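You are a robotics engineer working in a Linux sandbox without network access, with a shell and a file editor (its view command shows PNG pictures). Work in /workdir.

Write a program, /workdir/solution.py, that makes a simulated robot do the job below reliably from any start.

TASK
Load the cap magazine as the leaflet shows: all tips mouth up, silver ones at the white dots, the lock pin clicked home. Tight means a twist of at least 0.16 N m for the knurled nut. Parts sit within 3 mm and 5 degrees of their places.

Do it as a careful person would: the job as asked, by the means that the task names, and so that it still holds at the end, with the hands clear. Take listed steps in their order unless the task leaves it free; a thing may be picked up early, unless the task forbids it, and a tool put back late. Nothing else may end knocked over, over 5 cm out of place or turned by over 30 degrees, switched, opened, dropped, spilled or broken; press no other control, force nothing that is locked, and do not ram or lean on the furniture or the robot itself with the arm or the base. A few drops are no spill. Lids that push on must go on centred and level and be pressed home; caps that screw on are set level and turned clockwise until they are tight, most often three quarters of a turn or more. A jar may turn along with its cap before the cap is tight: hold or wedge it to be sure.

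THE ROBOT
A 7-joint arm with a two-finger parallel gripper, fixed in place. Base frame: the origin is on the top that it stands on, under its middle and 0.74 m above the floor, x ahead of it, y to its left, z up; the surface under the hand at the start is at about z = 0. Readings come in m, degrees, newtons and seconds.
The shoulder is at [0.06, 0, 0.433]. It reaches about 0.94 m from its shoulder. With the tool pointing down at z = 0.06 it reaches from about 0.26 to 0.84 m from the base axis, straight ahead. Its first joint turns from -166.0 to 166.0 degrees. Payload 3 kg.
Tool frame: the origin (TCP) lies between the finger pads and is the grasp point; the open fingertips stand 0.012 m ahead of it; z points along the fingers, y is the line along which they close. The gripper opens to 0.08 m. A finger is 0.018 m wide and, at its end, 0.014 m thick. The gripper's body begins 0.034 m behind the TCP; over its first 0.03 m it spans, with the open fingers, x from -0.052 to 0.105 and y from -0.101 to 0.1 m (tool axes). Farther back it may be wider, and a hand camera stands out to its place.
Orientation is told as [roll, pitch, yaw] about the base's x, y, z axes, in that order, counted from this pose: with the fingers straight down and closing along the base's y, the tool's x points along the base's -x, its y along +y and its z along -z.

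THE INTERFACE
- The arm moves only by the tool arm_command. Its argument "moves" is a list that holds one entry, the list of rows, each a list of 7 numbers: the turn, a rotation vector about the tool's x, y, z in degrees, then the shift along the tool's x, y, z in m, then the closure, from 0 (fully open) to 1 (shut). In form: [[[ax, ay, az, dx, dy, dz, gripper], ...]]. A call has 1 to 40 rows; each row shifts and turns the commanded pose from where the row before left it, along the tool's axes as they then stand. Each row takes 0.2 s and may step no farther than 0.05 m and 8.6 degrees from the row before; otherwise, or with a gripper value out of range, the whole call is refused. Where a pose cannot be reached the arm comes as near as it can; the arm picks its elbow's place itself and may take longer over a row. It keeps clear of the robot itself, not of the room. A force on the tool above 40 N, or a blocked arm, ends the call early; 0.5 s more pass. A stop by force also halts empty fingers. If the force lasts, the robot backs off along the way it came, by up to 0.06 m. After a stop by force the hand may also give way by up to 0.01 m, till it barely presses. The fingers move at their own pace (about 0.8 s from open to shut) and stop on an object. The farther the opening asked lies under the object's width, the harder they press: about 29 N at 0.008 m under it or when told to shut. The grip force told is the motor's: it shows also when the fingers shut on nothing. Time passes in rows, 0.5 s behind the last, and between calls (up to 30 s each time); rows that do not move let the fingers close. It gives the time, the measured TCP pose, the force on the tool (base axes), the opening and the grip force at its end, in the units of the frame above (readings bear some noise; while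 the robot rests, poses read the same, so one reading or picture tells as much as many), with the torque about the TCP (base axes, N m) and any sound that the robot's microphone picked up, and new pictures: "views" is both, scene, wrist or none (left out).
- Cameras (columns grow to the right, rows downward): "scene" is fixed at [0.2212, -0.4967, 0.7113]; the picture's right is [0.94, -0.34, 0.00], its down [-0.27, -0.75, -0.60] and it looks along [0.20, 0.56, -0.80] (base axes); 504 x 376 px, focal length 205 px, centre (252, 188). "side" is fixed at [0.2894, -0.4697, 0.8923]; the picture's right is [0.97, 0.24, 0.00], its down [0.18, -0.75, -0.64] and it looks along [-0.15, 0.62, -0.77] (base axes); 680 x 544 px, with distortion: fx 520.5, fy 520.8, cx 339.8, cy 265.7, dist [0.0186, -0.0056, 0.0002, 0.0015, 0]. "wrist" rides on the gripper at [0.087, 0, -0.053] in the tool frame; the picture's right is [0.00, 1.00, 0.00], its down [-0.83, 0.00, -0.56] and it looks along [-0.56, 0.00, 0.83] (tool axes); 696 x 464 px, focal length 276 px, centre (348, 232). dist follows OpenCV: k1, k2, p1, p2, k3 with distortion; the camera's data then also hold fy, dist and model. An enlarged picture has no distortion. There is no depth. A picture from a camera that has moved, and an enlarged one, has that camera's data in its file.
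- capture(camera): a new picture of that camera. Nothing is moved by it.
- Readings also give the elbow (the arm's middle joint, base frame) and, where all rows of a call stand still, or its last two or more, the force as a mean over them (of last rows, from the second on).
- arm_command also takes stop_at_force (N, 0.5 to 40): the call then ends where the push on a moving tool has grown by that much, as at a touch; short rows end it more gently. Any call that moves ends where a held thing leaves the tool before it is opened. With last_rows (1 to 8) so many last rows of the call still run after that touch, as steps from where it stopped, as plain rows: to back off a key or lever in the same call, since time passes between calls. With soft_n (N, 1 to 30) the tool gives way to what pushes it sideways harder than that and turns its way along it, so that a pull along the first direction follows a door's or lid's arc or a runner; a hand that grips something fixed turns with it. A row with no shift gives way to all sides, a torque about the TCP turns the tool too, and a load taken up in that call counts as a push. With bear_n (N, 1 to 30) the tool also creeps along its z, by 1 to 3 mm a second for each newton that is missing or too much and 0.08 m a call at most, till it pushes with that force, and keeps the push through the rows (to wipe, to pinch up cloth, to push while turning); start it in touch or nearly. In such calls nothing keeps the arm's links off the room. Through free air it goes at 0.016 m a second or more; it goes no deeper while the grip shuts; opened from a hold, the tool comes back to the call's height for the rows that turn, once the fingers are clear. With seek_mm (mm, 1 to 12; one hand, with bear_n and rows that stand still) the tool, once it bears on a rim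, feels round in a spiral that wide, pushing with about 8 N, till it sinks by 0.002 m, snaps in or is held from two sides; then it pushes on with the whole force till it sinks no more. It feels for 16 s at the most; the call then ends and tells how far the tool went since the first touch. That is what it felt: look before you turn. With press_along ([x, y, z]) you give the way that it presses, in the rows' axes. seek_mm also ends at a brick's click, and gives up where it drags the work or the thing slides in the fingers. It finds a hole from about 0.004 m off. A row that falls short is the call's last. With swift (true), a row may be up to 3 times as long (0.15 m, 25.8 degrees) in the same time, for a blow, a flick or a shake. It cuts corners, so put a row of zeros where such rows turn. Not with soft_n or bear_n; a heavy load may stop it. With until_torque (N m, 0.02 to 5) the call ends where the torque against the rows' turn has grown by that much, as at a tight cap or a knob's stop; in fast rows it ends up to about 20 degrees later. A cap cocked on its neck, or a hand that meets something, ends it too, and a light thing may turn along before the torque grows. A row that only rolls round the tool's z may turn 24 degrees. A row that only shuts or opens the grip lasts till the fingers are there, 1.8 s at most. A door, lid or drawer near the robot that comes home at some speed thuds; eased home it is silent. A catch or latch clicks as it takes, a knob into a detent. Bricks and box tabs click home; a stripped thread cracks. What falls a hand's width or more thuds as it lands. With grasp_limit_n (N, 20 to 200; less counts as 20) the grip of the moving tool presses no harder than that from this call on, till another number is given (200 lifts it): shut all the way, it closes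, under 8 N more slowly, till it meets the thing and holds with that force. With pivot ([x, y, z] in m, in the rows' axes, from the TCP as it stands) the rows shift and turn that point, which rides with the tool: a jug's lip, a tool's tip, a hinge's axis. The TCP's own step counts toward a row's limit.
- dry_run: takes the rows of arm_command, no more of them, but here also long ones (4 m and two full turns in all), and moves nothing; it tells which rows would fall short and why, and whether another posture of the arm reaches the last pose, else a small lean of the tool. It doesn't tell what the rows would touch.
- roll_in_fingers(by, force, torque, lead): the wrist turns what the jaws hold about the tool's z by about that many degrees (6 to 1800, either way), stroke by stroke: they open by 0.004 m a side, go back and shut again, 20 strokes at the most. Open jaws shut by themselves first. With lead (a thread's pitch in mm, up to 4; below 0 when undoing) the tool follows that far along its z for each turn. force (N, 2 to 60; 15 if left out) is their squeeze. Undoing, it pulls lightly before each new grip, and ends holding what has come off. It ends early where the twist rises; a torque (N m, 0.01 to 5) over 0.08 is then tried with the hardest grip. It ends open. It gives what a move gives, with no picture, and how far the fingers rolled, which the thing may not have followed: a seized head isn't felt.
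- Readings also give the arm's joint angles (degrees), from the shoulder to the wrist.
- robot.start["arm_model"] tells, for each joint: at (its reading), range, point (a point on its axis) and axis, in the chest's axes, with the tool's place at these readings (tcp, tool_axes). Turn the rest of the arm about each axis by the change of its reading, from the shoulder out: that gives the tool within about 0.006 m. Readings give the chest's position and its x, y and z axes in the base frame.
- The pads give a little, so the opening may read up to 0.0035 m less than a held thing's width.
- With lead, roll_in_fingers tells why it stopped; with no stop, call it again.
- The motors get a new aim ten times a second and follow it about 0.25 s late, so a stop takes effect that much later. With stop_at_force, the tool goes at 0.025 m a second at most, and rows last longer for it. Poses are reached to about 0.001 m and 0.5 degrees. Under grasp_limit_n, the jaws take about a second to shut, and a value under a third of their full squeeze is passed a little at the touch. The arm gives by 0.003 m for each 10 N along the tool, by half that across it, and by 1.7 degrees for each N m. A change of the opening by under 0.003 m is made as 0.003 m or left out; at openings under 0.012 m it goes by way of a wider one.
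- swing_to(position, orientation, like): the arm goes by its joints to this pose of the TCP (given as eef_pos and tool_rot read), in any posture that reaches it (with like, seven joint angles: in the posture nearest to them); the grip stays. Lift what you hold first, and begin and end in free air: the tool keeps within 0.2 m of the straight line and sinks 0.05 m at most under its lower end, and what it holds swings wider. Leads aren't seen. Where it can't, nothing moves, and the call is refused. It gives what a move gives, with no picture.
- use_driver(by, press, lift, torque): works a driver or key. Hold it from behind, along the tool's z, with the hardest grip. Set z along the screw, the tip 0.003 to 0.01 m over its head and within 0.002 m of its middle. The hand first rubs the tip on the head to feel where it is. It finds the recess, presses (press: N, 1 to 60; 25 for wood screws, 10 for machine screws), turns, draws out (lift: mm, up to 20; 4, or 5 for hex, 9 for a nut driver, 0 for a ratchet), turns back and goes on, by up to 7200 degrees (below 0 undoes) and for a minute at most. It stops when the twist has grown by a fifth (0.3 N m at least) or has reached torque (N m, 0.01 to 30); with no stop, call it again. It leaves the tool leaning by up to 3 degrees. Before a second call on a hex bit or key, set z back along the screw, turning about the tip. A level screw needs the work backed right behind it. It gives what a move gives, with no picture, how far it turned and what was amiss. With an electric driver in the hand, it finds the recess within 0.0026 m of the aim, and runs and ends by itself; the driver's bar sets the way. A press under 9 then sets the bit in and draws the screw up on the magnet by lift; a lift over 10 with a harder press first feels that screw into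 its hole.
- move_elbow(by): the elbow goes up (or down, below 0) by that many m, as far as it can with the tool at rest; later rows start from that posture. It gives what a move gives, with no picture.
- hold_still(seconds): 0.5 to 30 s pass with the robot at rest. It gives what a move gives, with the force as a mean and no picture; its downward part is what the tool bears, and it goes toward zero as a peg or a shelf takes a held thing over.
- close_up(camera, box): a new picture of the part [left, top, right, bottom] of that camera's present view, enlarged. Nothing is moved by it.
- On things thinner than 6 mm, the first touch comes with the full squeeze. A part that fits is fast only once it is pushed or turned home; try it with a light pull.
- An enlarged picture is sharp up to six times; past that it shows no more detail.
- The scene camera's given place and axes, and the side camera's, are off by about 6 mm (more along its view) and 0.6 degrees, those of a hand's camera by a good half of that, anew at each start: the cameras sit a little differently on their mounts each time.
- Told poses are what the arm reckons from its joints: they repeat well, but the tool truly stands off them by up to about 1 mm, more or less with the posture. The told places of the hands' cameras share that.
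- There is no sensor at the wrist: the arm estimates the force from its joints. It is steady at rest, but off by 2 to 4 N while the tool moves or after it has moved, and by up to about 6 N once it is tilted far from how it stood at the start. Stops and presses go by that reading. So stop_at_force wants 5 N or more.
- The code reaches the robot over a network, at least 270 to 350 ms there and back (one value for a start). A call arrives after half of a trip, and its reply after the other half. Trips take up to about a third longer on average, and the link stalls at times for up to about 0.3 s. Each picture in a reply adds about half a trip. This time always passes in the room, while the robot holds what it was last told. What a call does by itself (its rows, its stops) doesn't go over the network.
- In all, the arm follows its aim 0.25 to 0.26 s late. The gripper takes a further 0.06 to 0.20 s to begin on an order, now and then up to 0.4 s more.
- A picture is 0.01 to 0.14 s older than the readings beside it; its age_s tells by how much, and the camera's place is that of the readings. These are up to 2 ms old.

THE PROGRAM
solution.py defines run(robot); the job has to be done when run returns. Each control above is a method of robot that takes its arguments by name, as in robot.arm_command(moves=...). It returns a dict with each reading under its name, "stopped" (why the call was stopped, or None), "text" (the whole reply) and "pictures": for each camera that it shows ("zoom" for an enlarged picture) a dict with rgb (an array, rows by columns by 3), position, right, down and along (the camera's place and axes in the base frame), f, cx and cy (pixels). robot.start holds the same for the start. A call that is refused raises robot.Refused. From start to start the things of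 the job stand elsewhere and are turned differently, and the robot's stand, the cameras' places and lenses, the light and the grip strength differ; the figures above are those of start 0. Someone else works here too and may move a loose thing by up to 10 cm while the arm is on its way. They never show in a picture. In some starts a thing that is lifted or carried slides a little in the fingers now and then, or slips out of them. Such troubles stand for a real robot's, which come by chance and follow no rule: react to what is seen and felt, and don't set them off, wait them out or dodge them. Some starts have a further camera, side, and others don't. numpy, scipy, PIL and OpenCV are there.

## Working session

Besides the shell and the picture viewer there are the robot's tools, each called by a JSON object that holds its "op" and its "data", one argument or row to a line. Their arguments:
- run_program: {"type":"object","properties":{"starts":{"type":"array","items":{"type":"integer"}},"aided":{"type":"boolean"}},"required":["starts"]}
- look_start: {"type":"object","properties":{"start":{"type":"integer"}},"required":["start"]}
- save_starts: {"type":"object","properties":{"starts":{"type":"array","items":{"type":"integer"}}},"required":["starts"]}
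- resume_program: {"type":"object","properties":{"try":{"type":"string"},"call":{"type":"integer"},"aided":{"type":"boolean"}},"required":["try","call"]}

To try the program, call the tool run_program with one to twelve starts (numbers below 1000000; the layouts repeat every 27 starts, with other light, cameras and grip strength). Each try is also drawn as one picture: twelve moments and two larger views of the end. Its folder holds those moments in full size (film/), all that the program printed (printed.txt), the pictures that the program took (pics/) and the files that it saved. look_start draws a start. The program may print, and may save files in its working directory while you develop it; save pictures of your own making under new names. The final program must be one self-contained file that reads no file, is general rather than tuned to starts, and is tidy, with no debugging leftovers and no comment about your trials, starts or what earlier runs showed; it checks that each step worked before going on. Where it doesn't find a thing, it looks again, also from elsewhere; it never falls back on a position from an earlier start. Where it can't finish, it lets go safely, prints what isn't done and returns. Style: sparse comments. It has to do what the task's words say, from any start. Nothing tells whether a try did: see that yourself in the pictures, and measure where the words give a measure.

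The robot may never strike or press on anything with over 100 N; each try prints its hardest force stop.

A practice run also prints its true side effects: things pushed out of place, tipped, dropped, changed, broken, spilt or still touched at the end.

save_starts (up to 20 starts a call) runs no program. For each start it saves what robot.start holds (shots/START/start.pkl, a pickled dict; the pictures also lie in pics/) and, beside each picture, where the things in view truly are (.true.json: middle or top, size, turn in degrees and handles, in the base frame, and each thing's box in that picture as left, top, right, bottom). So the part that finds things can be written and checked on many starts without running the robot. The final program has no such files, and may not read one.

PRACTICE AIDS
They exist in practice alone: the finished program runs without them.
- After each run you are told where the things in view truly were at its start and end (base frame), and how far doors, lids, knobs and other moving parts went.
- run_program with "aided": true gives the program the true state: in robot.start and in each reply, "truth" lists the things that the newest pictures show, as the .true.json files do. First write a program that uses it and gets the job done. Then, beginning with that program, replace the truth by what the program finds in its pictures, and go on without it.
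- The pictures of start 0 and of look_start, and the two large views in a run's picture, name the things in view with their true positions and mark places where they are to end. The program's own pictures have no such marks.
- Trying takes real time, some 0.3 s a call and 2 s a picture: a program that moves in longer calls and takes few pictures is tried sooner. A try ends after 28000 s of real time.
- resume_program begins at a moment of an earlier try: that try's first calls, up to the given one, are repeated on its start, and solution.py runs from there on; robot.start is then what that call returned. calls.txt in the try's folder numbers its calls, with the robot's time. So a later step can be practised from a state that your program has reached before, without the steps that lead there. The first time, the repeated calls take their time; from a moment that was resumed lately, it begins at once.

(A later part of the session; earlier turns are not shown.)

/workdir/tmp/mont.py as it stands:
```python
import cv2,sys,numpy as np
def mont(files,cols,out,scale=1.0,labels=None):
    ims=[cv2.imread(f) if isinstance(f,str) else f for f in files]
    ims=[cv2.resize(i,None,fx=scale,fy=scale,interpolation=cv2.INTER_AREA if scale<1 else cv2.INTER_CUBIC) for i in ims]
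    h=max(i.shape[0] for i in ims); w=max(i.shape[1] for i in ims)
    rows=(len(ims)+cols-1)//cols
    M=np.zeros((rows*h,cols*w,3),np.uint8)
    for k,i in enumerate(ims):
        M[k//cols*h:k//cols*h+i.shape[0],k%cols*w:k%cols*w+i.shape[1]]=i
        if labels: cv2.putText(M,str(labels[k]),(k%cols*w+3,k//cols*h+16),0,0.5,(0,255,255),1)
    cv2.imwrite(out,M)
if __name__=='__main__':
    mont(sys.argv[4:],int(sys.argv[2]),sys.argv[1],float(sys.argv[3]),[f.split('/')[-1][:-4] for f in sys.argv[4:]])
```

```bash
cd /workdir; ls runs/004_start1 runs/004_start1/*/ | head -60; cd runs/004_start1; python3 ../../tmp/mont.py ../../tmp/m.png 2 1.2 leaf1.png leaf2.png leaf3.png leaf4.png;  python3 ../../tmp/mont.py ../../tmp/m2.png 2 1.0 drum.png cover.png wheel.png tips.png
```

```text
runs/004_start1:
calls.txt
cover.png
drum.png
film
film.png
leaf.png
leaf1.png
leaf2.png
leaf3.png
leaf4.png
pics
printed.txt
solution.py
tips.png
wheel.png

runs/004_start1/film/:
00_0s.png
01_0s.png
02_0s.png
03_0s.png
04_0s.png
05_0s.png
06_4s.png
07_4s.png
08_4s.png
09_4s.png
10_4s.png
11_4s.png

runs/004_start1/pics/:
000_scene.json
000_scene.png
000_side.json
000_side.png
000_wrist.json
000_wrist.png
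001_zoom.json
001_zoom.png
002_zoom.json
002_zoom.png
003_zoom.json
003_zoom.png
004_zoom.json
004_zoom.png
005_zoom.json
005_zoom.png
006_zoom.json
006_zoom.png
007_zoom.json
007_zoom.png
008_zoom.json
008_zoom.png
009_zoom.json
009_zoom.png
```

View /workdir/tmp/m.png

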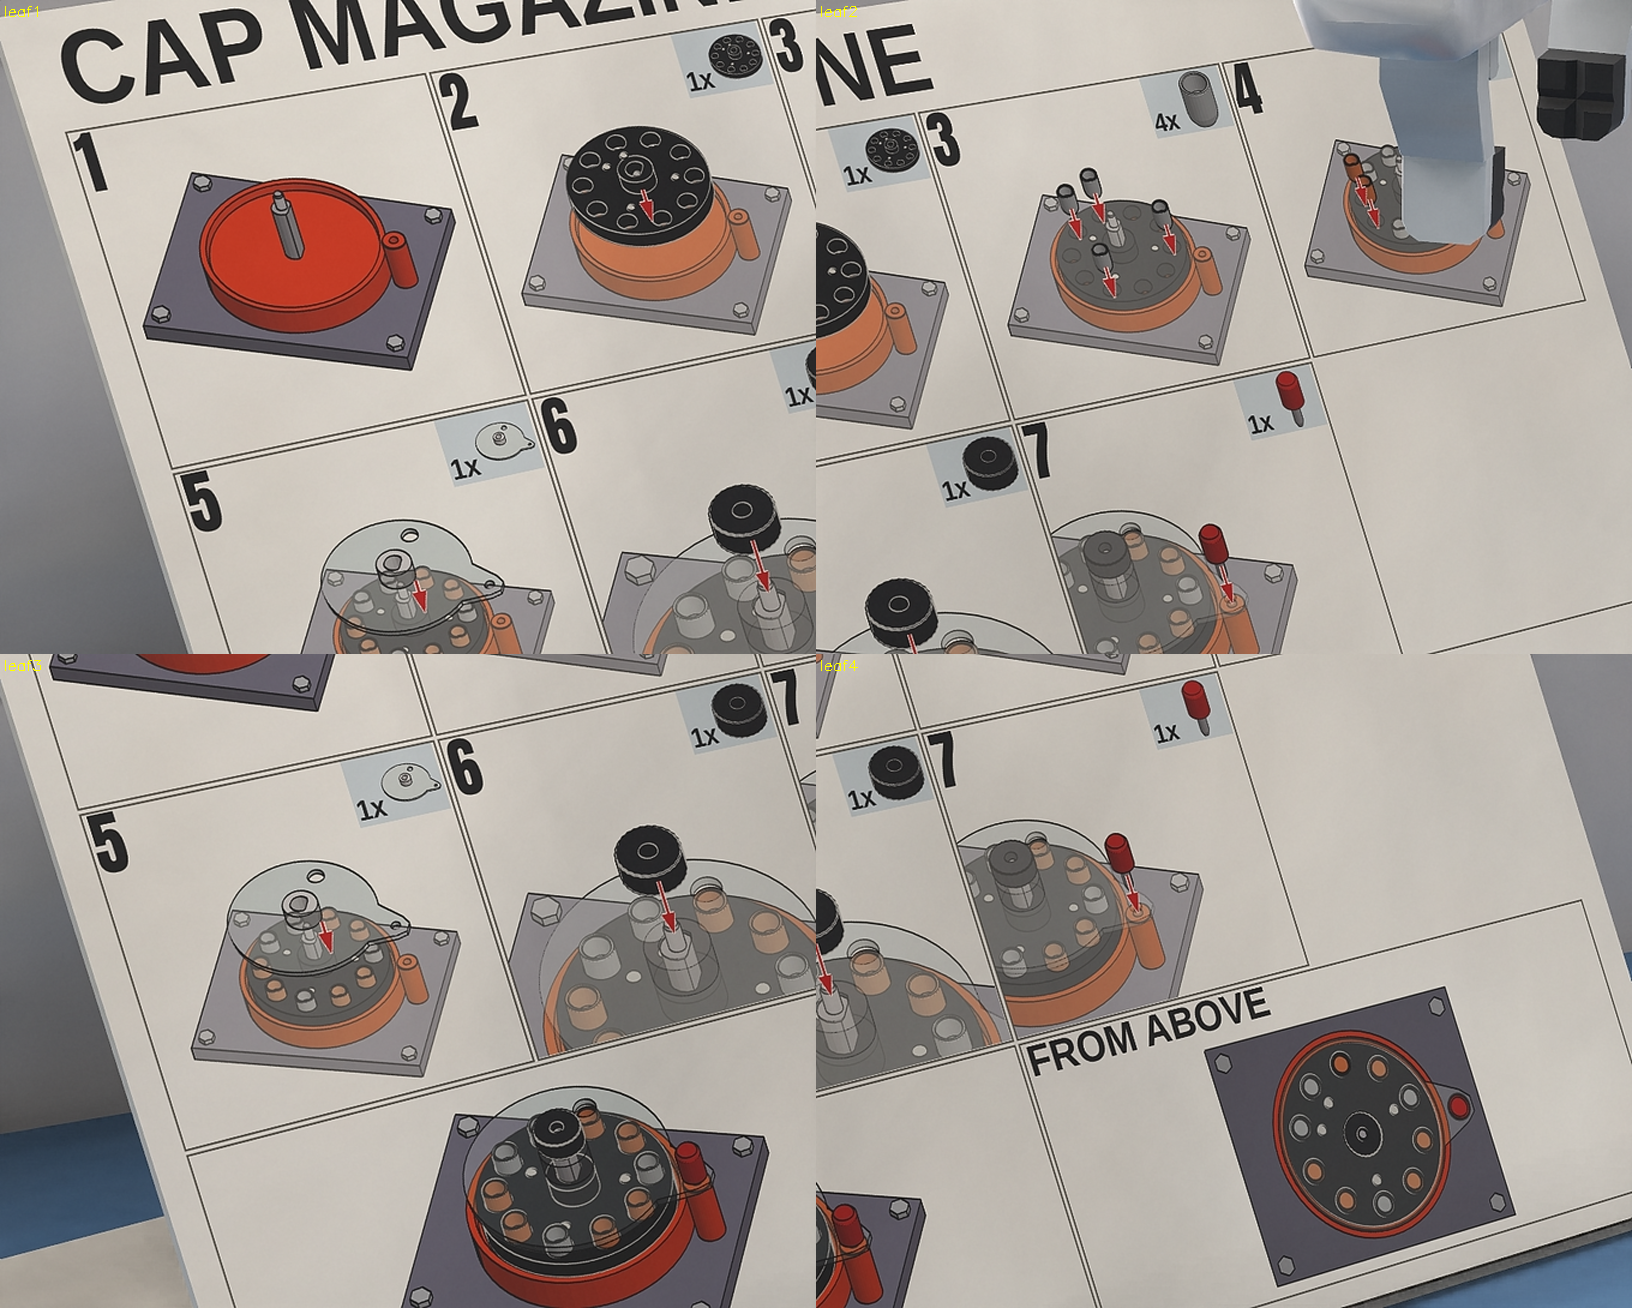

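View /workdir/tmp/m2.png

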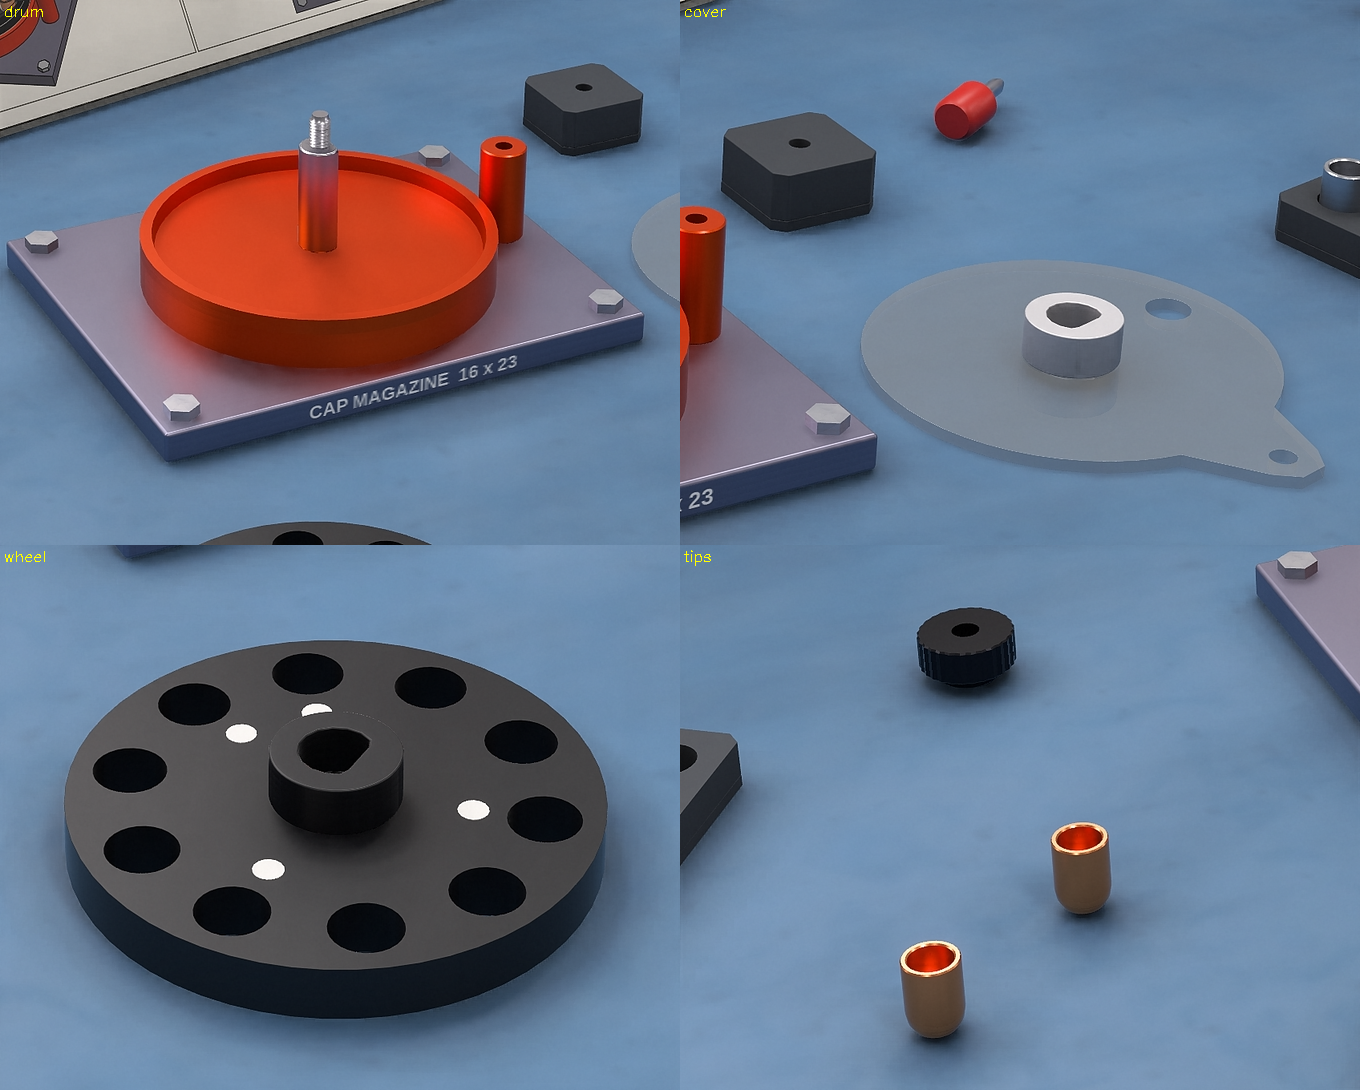

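```bash
cd /workdir; cat > tmp/ls2.py <<'E'
import json,glob,pickle,sys,numpy as np
for s in range(27):
    seen={}
    d=pickle.load(open(f'shots/{s}/start.pkl','rb'))
    for f in glob.glob(f'shots/{s}/pics/*.true.json'):
        for t in json.load(open(f))['things']:
            seen[(t['name'],tuple(t['centre']))]=t
    T=list(seen.values())
    g=lambda n:[t for t in T if t['name']==n]
    f=lambda n:' '.join(f"({t['centre'][0]:.2f},{t['centre'][1]:.2f},{t['yaw']:.0f}{'' if t['tilt']==0 else ',T%d'%t['tilt']})" for t in g(n))
    tips=g('copper tip')+g('silver tip')
    r=[np.hypot(t['centre'][0]-.06,t['centre'][1]) for t in tips]
    print(s,'eef',np.round(d['eef_pos'],2),'W',f('pocket wheel'),'C',f('drum cover'),'N',f('knurled nut'),'P',f('lock pin'),'B',f('pin block'),'L',f('leaflet'),'tips',len(g('copper tip')),len(g('silver tip')),set(t['tilt'] for t in tips),'r %.2f-%.2f'%(min(r),max(r)), set(t['name'] for t in T)-{'copper tip','silver tip','pocket wheel','drum cover','knurled nut','lock pin','pin block','leaflet'} or '', set(tuple(t['size']) for t in tips) if len(set(tuple(t['size']) for t in tips))>1 or tips[0]['size']!=[.016,.016,.023] else '')
E
python3 tmp/ls2.py; python3 -c "
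import sys; sys.path.insert(0,'tmp')
from mont import mont
mont([f'shots/{s}/pics/000_side.png' for s in range(10,27)],5,'tmp/m.png',0.58,list(range(10,27)))
"
```

```text
0 eef [0.48 0.07 0.33] W (0.13,0.31,-45) C (0.24,0.01,-160) N (0.47,0.05,4) P (0.38,0.04,65,T90) B (0.37,0.01,-75) L (0.52,0.33,-71) tips 6 4 {0} r 0.16-0.70  
1 eef [0.48 0.1  0.3 ] W (0.41,0.37,170) C (0.30,0.07,150) N (0.67,0.25,-55) P (0.37,-0.10,-104,T90) B (0.42,-0.02,-135) L (0.67,-0.07,-124) tips 6 4 {0} r 0.12-0.79  
2 eef [0.47 0.26 0.33] W (0.32,0.46,-29) C (0.24,0.10,-160) N (0.49,0.54,36) P (0.39,0.20,56,T90) B (0.36,0.13,-90) L (0.53,0.19,-94) tips 6 3 {0} r 0.24-0.83  
3 eef [0.36 0.35 0.3 ] W (0.57,0.41,50) C (0.38,0.05,151) N (0.72,0.31,118) P (0.52,-0.10,51,T90) B  L  tips 6 4 {0} r 0.19-0.82  
4 eef [0.21 0.46 0.28] W (0.52,0.30,117) C (0.27,0.04,129) N (0.65,0.50,-160) P (0.52,-0.09,160,T90) B  L  tips 6 4 {0} r 0.15-0.75  
5 eef [0.08 0.41 0.3 ] W (0.29,0.48,-147) C (0.24,0.10,-160) N (0.38,0.31,-29) P (0.36,0.07,82,T90) B  L  tips 6 4 {0} r 0.11-0.72 {'copper tip block'} 
6 eef [-0.01  0.43  0.37] W (0.04,0.33,-84) C (0.23,0.10,-162) N (0.42,0.24,167) P (0.39,0.19,-129,T90) B  L  tips 6 4 {0} r 0.11-0.73  
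7 eef [ 0.48 -0.1   0.31] W (0.41,0.34,-165) C (0.31,-0.02,155) N (0.62,0.36,-14) P (0.49,-0.12,12,T90) B (0.42,-0.09,-135) L (0.67,-0.19,-134) tips 6 4 {0} r 0.21-0.84  
8 eef [0.33 0.35 0.35] W (0.12,0.37,-36) C (0.22,0.01,-159) N (0.40,0.52,53) P (0.41,0.12,-126,T90) B  L (0.56,0.13,-95) tips 6 4 {0} r 0.14-0.63 {'copper tip block'} 
9 eef [0.28 0.28 0.35] W (0.39,0.52,-91) C (0.24,0.10,-160) N (0.10,0.58,-39) P (0.43,0.07,-27,T90) B (0.36,0.13,-90) L (0.59,0.26,-90) tips 6 4 {0} r 0.13-0.79  
10 eef [0.48 0.06 0.33] W (0.56,0.28,-46) C (0.28,-0.01,136) N (0.70,0.13,-119) P (0.55,-0.12,68,T90) B (0.42,-0.09,-135) L (0.70,-0.15,-133) tips 6 4 {0} r 0.14-0.82  
11 eef [ 0.48 -0.07  0.35] W (0.85,0.27,-139) C (0.36,0.07,154) N (0.45,0.23,-126) P (0.43,-0.05,8,T90) B (0.49,-0.02,-135) L (0.70,-0.07,-135) tips 6 4 {0} r 0.13-0.84  
12 eef [0.18 0.45 0.29] W (0.06,0.44,157) C (0.22,0.11,-161) N (0.24,0.72,55) P (0.42,0.12,-157,T90) B  L (0.49,0.40,-83) tips 6 3 {0} r 0.18-0.75 {'copper tip block'} 
13 eef [0.34 0.32 0.36] W (0.25,0.36,-5) C (0.23,0.01,-166) N (0.39,0.17,91) P (0.38,-0.07,174,T90) B  L (0.55,0.28,-99) tips 6 3 {0} r 0.21-0.63 {'copper tip block'} 
14 eef [ 0.49 -0.01  0.33] W (0.62,0.21,41) C (0.28,0.05,124) N (0.47,0.34,139) P (0.46,-0.06,-133,T90) B (0.42,-0.09,-135) L (0.63,-0.12,-132) tips 6 4 {0} r 0.22-0.81  
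15 eef [0.28 0.48 0.29] W (0.10,0.41,143) C (0.24,0.10,-160) N (0.45,0.14,-49) P (0.38,0.06,144,T90) B  L (0.56,0.41,-100) tips 6 4 {0, 90} r 0.13-0.81 {'copper tip block'} 
16 eef [0.51 0.12 0.3 ] W (0.16,0.53,55) C (0.24,0.10,-160) N (0.44,0.08,150) P (0.42,0.28,160,T90) B (0.36,0.13,-90) L (0.60,0.38,-85) tips 6 3 {0} r 0.15-0.71 {'coated tip block'} 
17 eef [0.25 0.39 0.29] W (0.39,0.29,140) C (0.32,-0.02,152) N (0.60,0.29,43) P (0.48,-0.04,-89,T90) B  L  tips 6 4 {0} r 0.15-0.81  
18 eef [0.04 0.55 0.38] W (0.08,0.37,-10) C (0.23,0.07,-168) N (0.40,0.40,-85) P (0.41,0.17,-130,T90) B  L  tips 6 4 {0} r 0.15-0.73  
19 eef [0.34 0.35 0.27] W (0.45,0.28,12) C (0.26,0.06,131) N (0.83,0.33,149) P (0.50,-0.04,-111,T90) B  L  tips 6 4 {0} r 0.16-0.82  
20 eef [0.27 0.35 0.31] W (0.08,0.36,-27) C (0.22,0.07,-164) N (0.24,0.47,-107) P (0.49,0.02,-63,T90) B (0.36,0.08,-90) L (0.54,0.30,-81) tips 6 3 {0} r 0.26-0.68 {'copper tip block'} 
21 eef [0.48 0.07 0.31] W (0.46,0.30,130) C (0.31,-0.02,155) N (0.67,0.48,149) P (0.35,-0.18,165,T90) B (0.42,-0.09,-135) L (0.67,-0.12,-126) tips 6 4 {0} r 0.17-0.75  
22 eef [0.45 0.27 0.37] W (0.70,0.18,-139) C (0.28,0.01,148) N (0.79,0.42,49) P (0.52,-0.20,-180,T90) B  L  tips 6 4 {0} r 0.17-0.77  
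23 eef [0.45 0.3  0.37] W (0.41,0.09,37) C (0.61,0.10,-54) N (0.53,0.44,-53) P (0.46,0.43,-43,T90) B (0.67,0.36,0) L (0.45,0.59,2) tips 6 4 {0} r 0.18-0.84  
24 eef [0.3  0.38 0.28] W (0.22,0.56,-156) C (0.21,0.21,-157) N (0.38,0.55,-169) P (0.38,0.30,25,T90) B (0.36,0.23,-90) L (0.56,0.34,-80) tips 6 4 {0} r 0.20-0.80  
25 eef [ 0.4  -0.36  0.27] W (0.55,-0.00,-133) C (0.17,-0.16,155) N (0.47,0.09,-78) P (0.40,-0.25,-97,T90) B (0.28,-0.23,-135) L (0.55,-0.30,-133) tips 6 4 {0} r 0.21-0.66  
26 eef [0.21 0.38 0.29] W (0.10,0.48,-34) C (0.24,0.10,-160) N (0.51,0.51,120) P (0.39,0.34,-108,T90) B (0.36,0.13,-90) L  tips 6 4 {0} r 0.16-0.73 {'copper tip block'} 
```

View /workdir/tmp/m.png

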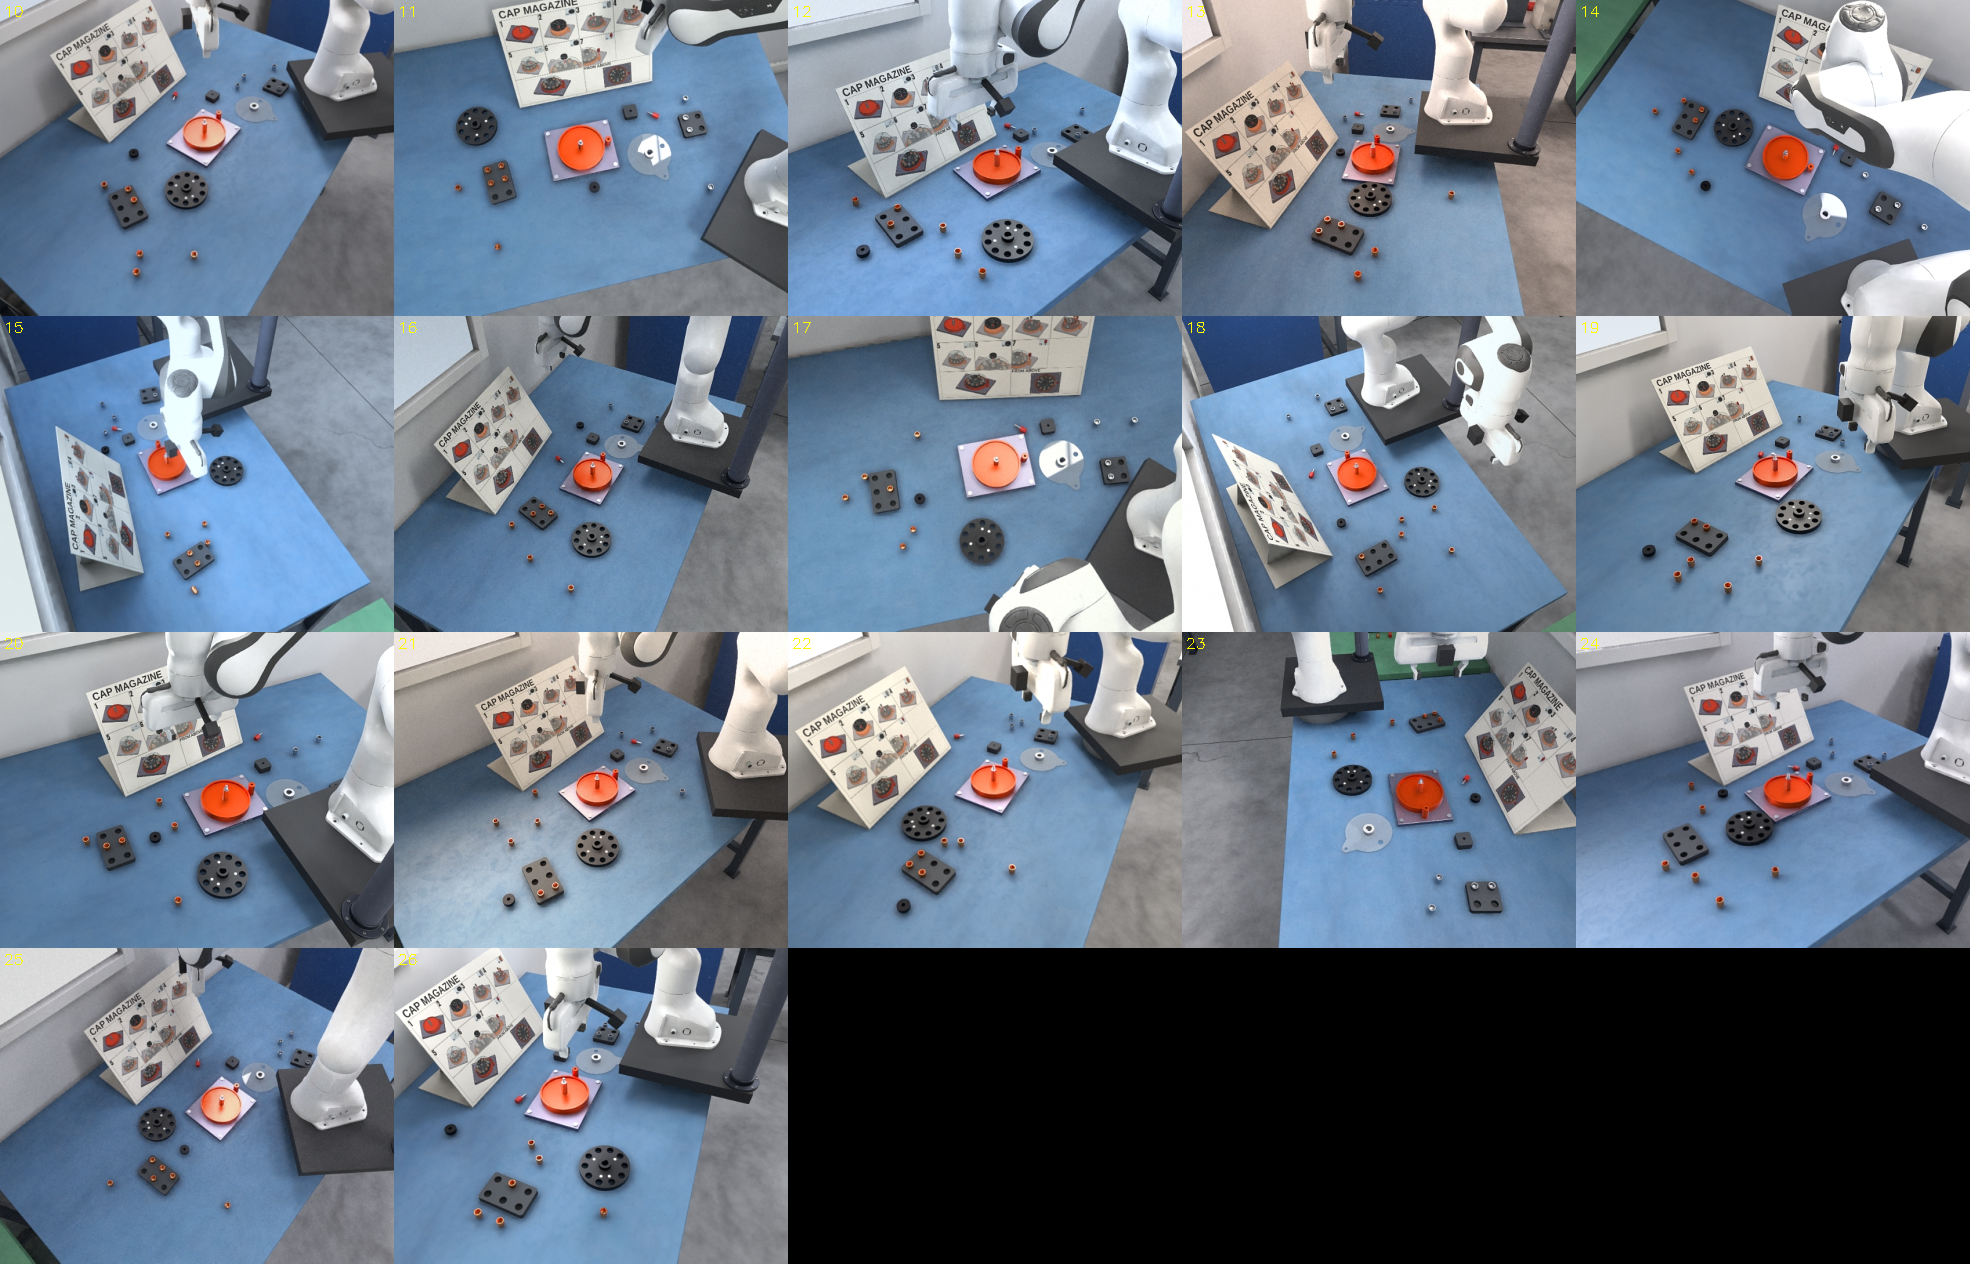

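```bash
cd /workdir; python3 -c "
import sys,pickle; sys.path.insert(0,'tmp')
from mont import mont
import numpy as np
mont([f'shots/{s}/pics/000_scene.png' for s in range(1,21)],5,'tmp/m.png',0.75,list(range(1,21)))
for s in range(27):
    d=pickle.load(open(f'shots/{s}/start.pkl','rb')); p=d['pictures']['scene']; w=d['pictures']['wrist']
    print(s,p['position'],p['along'],p['f'],p['rgb'].shape[:2],'dist' in p,'| wrist',w['f'],w['rgb'].shape[:2],'dist' in w,np.round(w['position']-d['eef_pos'],4),w['along'],np.round(d['chest position'],3), d['arm_model']['point'][0])
"
```

```text
0 [ 0.2212 -0.4967  0.7113] [ 0.2014  0.5631 -0.8015] 204.9 (376, 504) False | wrist 275.9 (464, 696) False [-0.0858  0.0003  0.0535] [ 0.5619 -0.0021 -0.8272] [-0.    -0.     0.433] [0.06, 0.0, 0.0]
1 [0.4002 0.4966 0.5513] [ 0.0409 -0.5843 -0.8105] 201.0 (376, 504) False | wrist 275.9 (464, 696) False [-0.0869  0.0001  0.0533] [ 0.5625  0.     -0.8268] [-0.    -0.     0.433] [0.06, 0.0, 0.0]
2 [ 0.2175 -0.4963  0.7122] [-0.4274  0.6308 -0.6477] 196.0 (376, 504) False | wrist 275.9 (464, 696) False [-0.0868  0.0002  0.0534] [ 5.626e-01 -6.000e-04 -8.267e-01] [-0.    -0.     0.433] [0.06, 0.0, 0.0]
3 [0.0537 0.647  0.5526] [ 0.6225 -0.5185 -0.5863] 201.3 (376, 504) False | wrist 275.9 (464, 696) False [-0.0866  0.0004  0.0532] [ 5.627e-01 -3.000e-04 -8.266e-01] [-0.    -0.     0.433] [0.06, 0.0, 0.0]
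4 [0.3985 0.6467 0.5514] [-0.2514 -0.5543 -0.7934] 199.2 (376, 504) False | wrist 275.9 (464, 696) False [-0.0865 -0.0006  0.0532] [ 0.5639  0.0014 -0.8258] [-0.     0.     0.433] [0.06, 0.0, 0.0]
5 [0.3975 0.6476 0.5513] [-0.4351 -0.4207 -0.7961] 175.2 (376, 504) False | wrist 275.9 (464, 696) False [-0.087  -0.0005  0.0536] [ 5.619e-01 -5.000e-04 -8.272e-01] [-0.    -0.     0.433] [0.06, 0.0, 0.0]
6 [0.3971 0.6478 0.5515] [-0.4996 -0.3777 -0.7796] 168.9 (376, 504) False | wrist 275.9 (464, 696) False [-0.0868 -0.0004  0.0531] [ 5.618e-01 -6.000e-04 -8.273e-01] [-0.     0.     0.433] [0.06, 0.0, 0.0]
7 [0.0542 0.6473 0.553 ] [ 0.7101 -0.4726 -0.522 ] 197.9 (376, 504) False | wrist 275.9 (464, 696) False [-0.0862 -0.0001  0.0535] [ 5.616e-01 -8.000e-04 -8.274e-01] [ 0.    -0.     0.433] [0.06, 0.0, 0.0]
8 [ 0.3971 -0.6458  0.5531] [-0.497   0.7073 -0.5027] 247.3 (376, 504) False | wrist 275.9 (464, 696) False [-0.0871  0.0003  0.0533] [ 5.630e-01 -4.000e-04 -8.265e-01] [-0.     0.     0.433] [0.06, 0.0, 0.0]
9 [ 0.3972 -0.4957  0.5531] [-0.4777  0.7297 -0.4893] 235.3 (376, 504) False | wrist 275.9 (464, 696) False [-0.0864  0.0004  0.0534] [ 0.563   0.0016 -0.8264] [-0.     0.     0.433] [0.06, 0.0, 0.0]
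10 [ 0.0505 -0.4957  0.7121] [ 0.086   0.7339 -0.6738] 190.8 (376, 504) False | wrist 275.9 (464, 696) False [-0.0863  0.0006  0.0535] [ 5.625e-01  6.000e-04 -8.267e-01] [0.    0.    0.433] [0.06, 0.0, 0.0]
11 [0.0541 0.6468 0.5533] [ 0.6969 -0.5463 -0.4647] 249.3 (376, 504) False | wrist 275.9 (464, 696) False [-0.0862  0.0002  0.0536] [ 0.5608  0.0022 -0.8279] [ 0.    -0.     0.433] [0.06, 0.0, 0.0]
12 [ 0.3974 -0.6453  0.7137] [-0.4363  0.8034 -0.4051] 195.9 (376, 504) False | wrist 275.9 (464, 696) False [-0.0837  0.0001  0.0496] [ 0.5623  0.0022 -0.8269] [0.    0.    0.433] [0.06, 0.0, 0.0]
13 [ 0.4007 -0.4961  0.7118] [ 0.115   0.6672 -0.7359] 191.5 (376, 504) False | wrist 275.9 (464, 696) False [-0.0864 -0.0005  0.0533] [ 0.564   0.0012 -0.8258] [0.    0.    0.433] [0.06, 0.0, 0.0]
14 [0.2227 0.4962 0.5525] [ 0.4663 -0.6449 -0.6055] 236.0 (376, 504) False | wrist 275.9 (464, 696) False [-0.0871 -0.0004  0.0535] [ 5.628e-01  5.000e-04 -8.266e-01] [-0.    -0.     0.433] [0.06, 0.0, 0.0]
15 [ 0.3973 -0.4962  0.7124] [-0.4604  0.6337 -0.6217] 246.3 (376, 504) False | wrist 275.9 (464, 696) False [-0.0868 -0.0003  0.0532] [ 0.5629  0.0033 -0.8266] [ 0.    -0.     0.433] [0.06, 0.0, 0.0]
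16 [0.4009 0.6476 0.7108] [ 0.1525 -0.4115 -0.8986] 188.2 (376, 504) False | wrist 275.9 (464, 696) False [-0.0868  0.      0.0533] [ 5.631e-01 -2.000e-04 -8.264e-01] [0.    0.    0.433] [0.06, 0.0, 0.0]
17 [0.3995 0.497  0.551 ] [-0.0918 -0.5018 -0.8601] 213.3 (376, 504) False | wrist 275.9 (464, 696) False [-0.087   0.0002  0.0533] [ 5.623e-01  4.000e-04 -8.268e-01] [ 0.    -0.     0.433] [0.06, 0.0, 0.0]
18 [0.2189 0.498  0.7106] [-0.1962 -0.3402 -0.9197] 168.9 (376, 504) False | wrist 275.9 (464, 696) False [-0.0866  0.0001  0.0535] [ 0.5631 -0.0012 -0.8264] [ 0.    -0.     0.433] [0.06, 0.0, 0.0]
19 [ 0.0541 -0.6484  0.7123] [ 0.7088  0.2798 -0.6475] 191.7 (376, 504) False | wrist 275.9 (464, 696) False [-0.0864 -0.0006  0.0532] [ 5.626e-01  4.000e-04 -8.268e-01] [ 0.    -0.     0.433] [0.06, 0.0, 0.0]
20 [ 0.3991 -0.4958  0.7121] [-0.1482  0.7254 -0.6721] 248.3 (376, 504) False | wrist 275.9 (464, 696) False [-0.0865  0.0005  0.0532] [ 0.5633  0.0017 -0.8263] [-0.    -0.     0.433] [0.06, 0.0, 0.0]
21 [0.2227 0.647  0.7118] [ 0.47   -0.5154 -0.7165] 238.3 (376, 504) False | wrist 275.9 (464, 696) False [-0.0871 -0.0002  0.0535] [ 5.605e-01  5.000e-04 -8.282e-01] [-0.    -0.     0.433] [0.06, 0.0, 0.0]
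22 [0.2241 0.4974 0.5528] [ 0.7024 -0.4344 -0.5639] 203.2 (376, 504) False | wrist 275.9 (464, 696) False [-0.087   0.0004  0.0537] [ 0.5624 -0.0017 -0.8268] [-0.     0.     0.433] [0.06, 0.0, 0.0]
23 [ 0.2196 -0.4946  0.7139] [-0.0752  0.9329 -0.3522] 188.0 (376, 504) False | wrist 275.9 (464, 696) False [-0.0895  0.0004  0.0515] [ 5.644e-01  4.000e-04 -8.255e-01] [-0.    -0.     0.433] [0.06, 0.0, 0.0]
24 [0.0523 0.4994 0.5507] [ 0.4048 -0.1103 -0.9077] 197.7 (376, 504) False | wrist 275.9 (464, 696) False [-0.0865  0.0003  0.0539] [ 0.5578 -0.004  -0.83  ] [-0.    -0.     0.433] [0.06, 0.0, 0.0]
25 [ 0.0521 -0.4975  0.5512] [ 0.3593  0.4199 -0.8334] 208.8 (376, 504) False | wrist 275.9 (464, 696) False [-0.087   0.0004  0.0533] [ 5.624e-01  8.000e-04 -8.269e-01] [ 0.    -0.     0.433] [0.06, 0.0, 0.0]
26 [0.399  0.4985 0.5504] [-0.1565 -0.2493 -0.9557] 187.9 (376, 504) False | wrist 275.9 (464, 696) False [-0.0865  0.0004  0.0533] [ 5.623e-01  5.000e-04 -8.269e-01] [-0.    -0.     0.433] [0.06, 0.0, 0.0]
```

View /workdir/tmp/m.png

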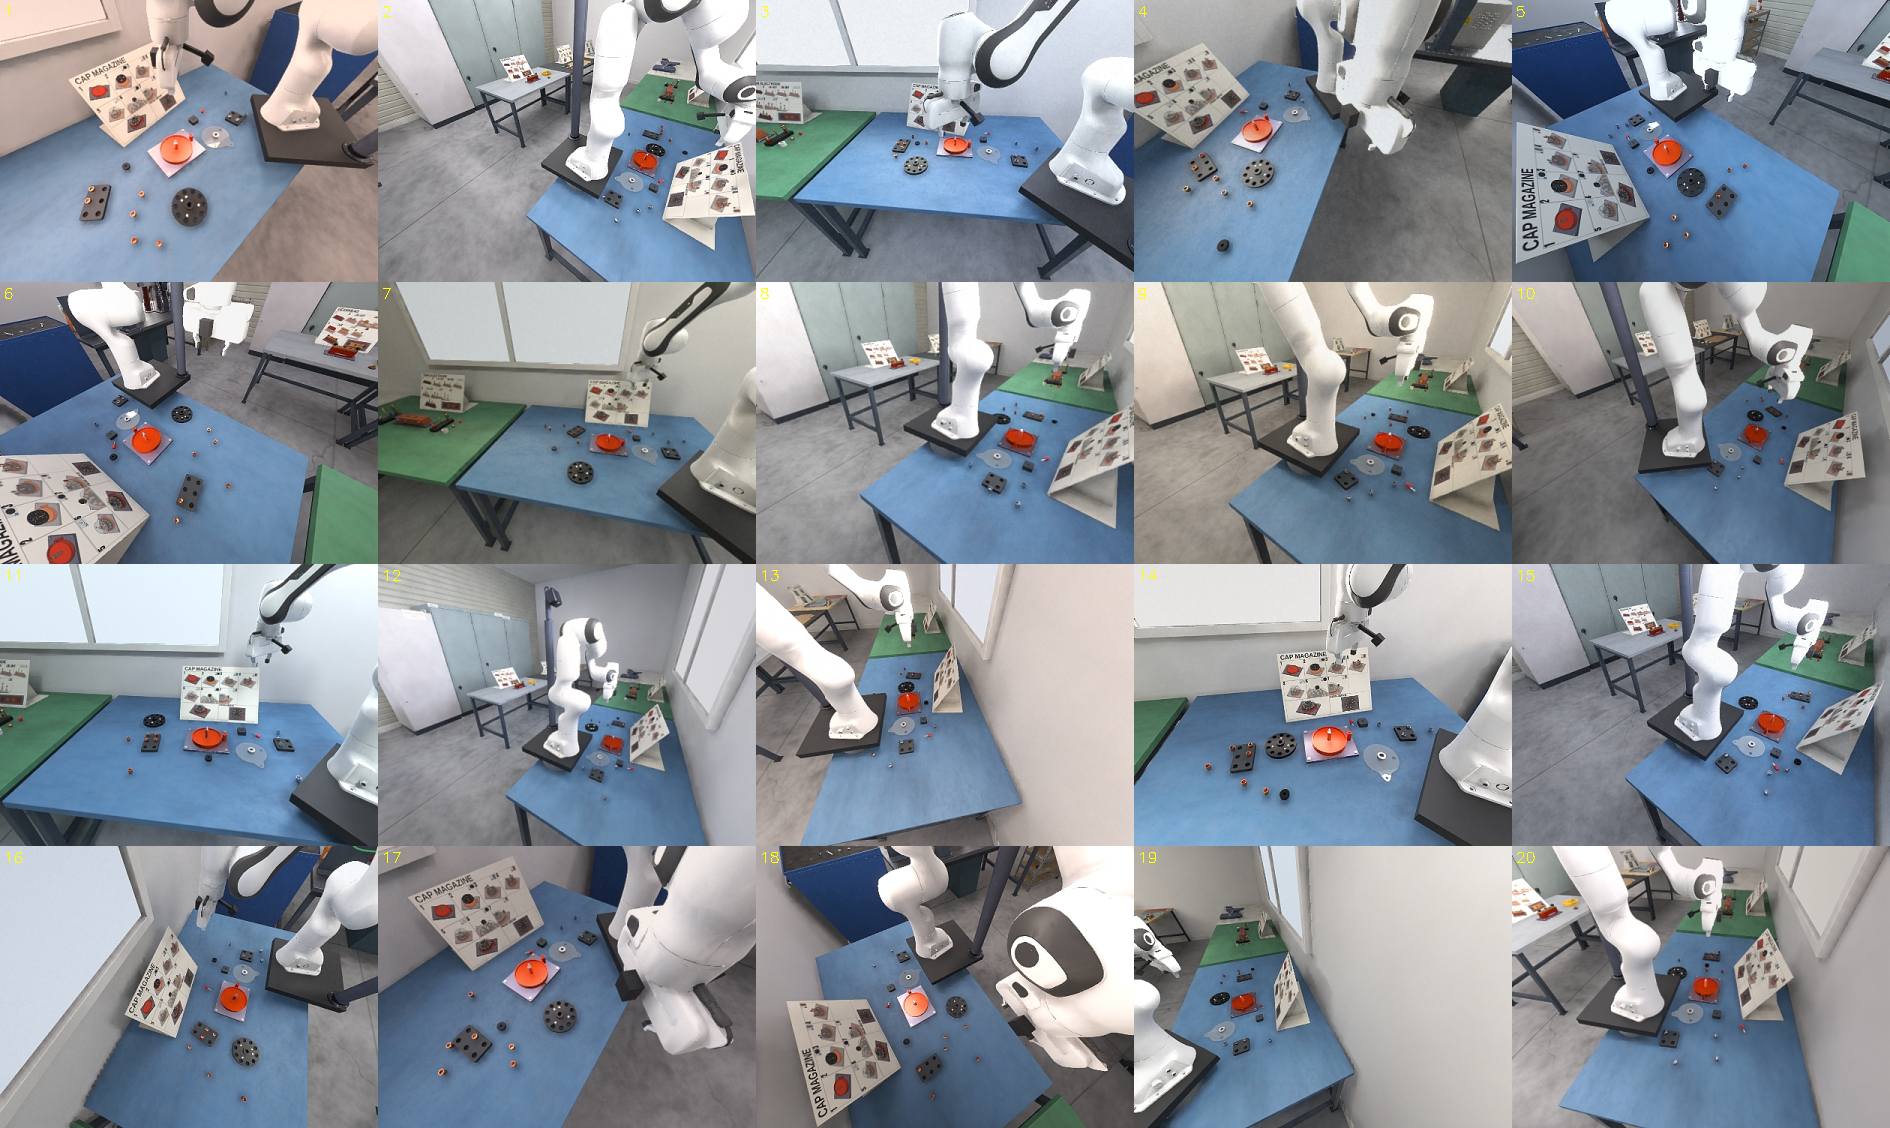

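```bash
cd /workdir; cat > tmp/plate.py <<'E'
import pickle,numpy as np,cv2,sys
sys.path.insert(0,'tmp')
from mont import mont
def cam(s,c): return pickle.load(open(f'shots/{s}/start.pkl','rb'))['pictures'][c]
def ray(p,u,v):
    d=p['along']+p['right']*(u-p['cx'])/p['f']+p['down']*(v-p['cy'])/p['f']; return d
def hit(p,u,v,z):
    d=ray(p,u,v); return p['position']+d*(z-p['position'][2])/d[2]
def ortho(p,z,x0,x1,y0,y1,res):
    xs=np.arange(x1,x0,-res); ys=np.arange(y1,y0,-res)
    X,Y=np.meshgrid(xs,ys,indexing='ij')
    P=np.stack([X,Y,np.full_like(X,z)],-1)-p['position']
    w=P@p['along']; u=P@p['right']/w*p['f']+p['cx']-.5; v=P@p['down']/w*p['f']+p['cy']-.5
    im=cv2.remap(p['rgb'][...,::-1].copy(),u.astype('f'),v.astype('f'),cv2.INTER_LINEAR)
    for g in np.arange(-1,1,0.1):
        cv2.line(im,(0,int((x1-g)/res)),(5000,int((x1-g)/res)),(0,255,0) if abs(g)<1e-6 else (0,160,160),1)
        cv2.line(im,(int((y1-g)/res),0),(int((y1-g)/res),5000),(0,255,0) if abs(g)<1e-6 else (0,160,160),1)
    return im
if __name__=='__main__':
    L=[(0,'side'),(6,'side'),(7,'side'),(13,'side'),(18,'side'),(23,'side'),(25,'side'),(16,'side')]
    mont([ortho(cam(s,c),0.1,-0.3,0.3,-0.3,0.3,0.00133) for s,c in L],4,'tmp/m.png',1,L)
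E
python3 tmp/plate.py
```

```text
(no output)
```

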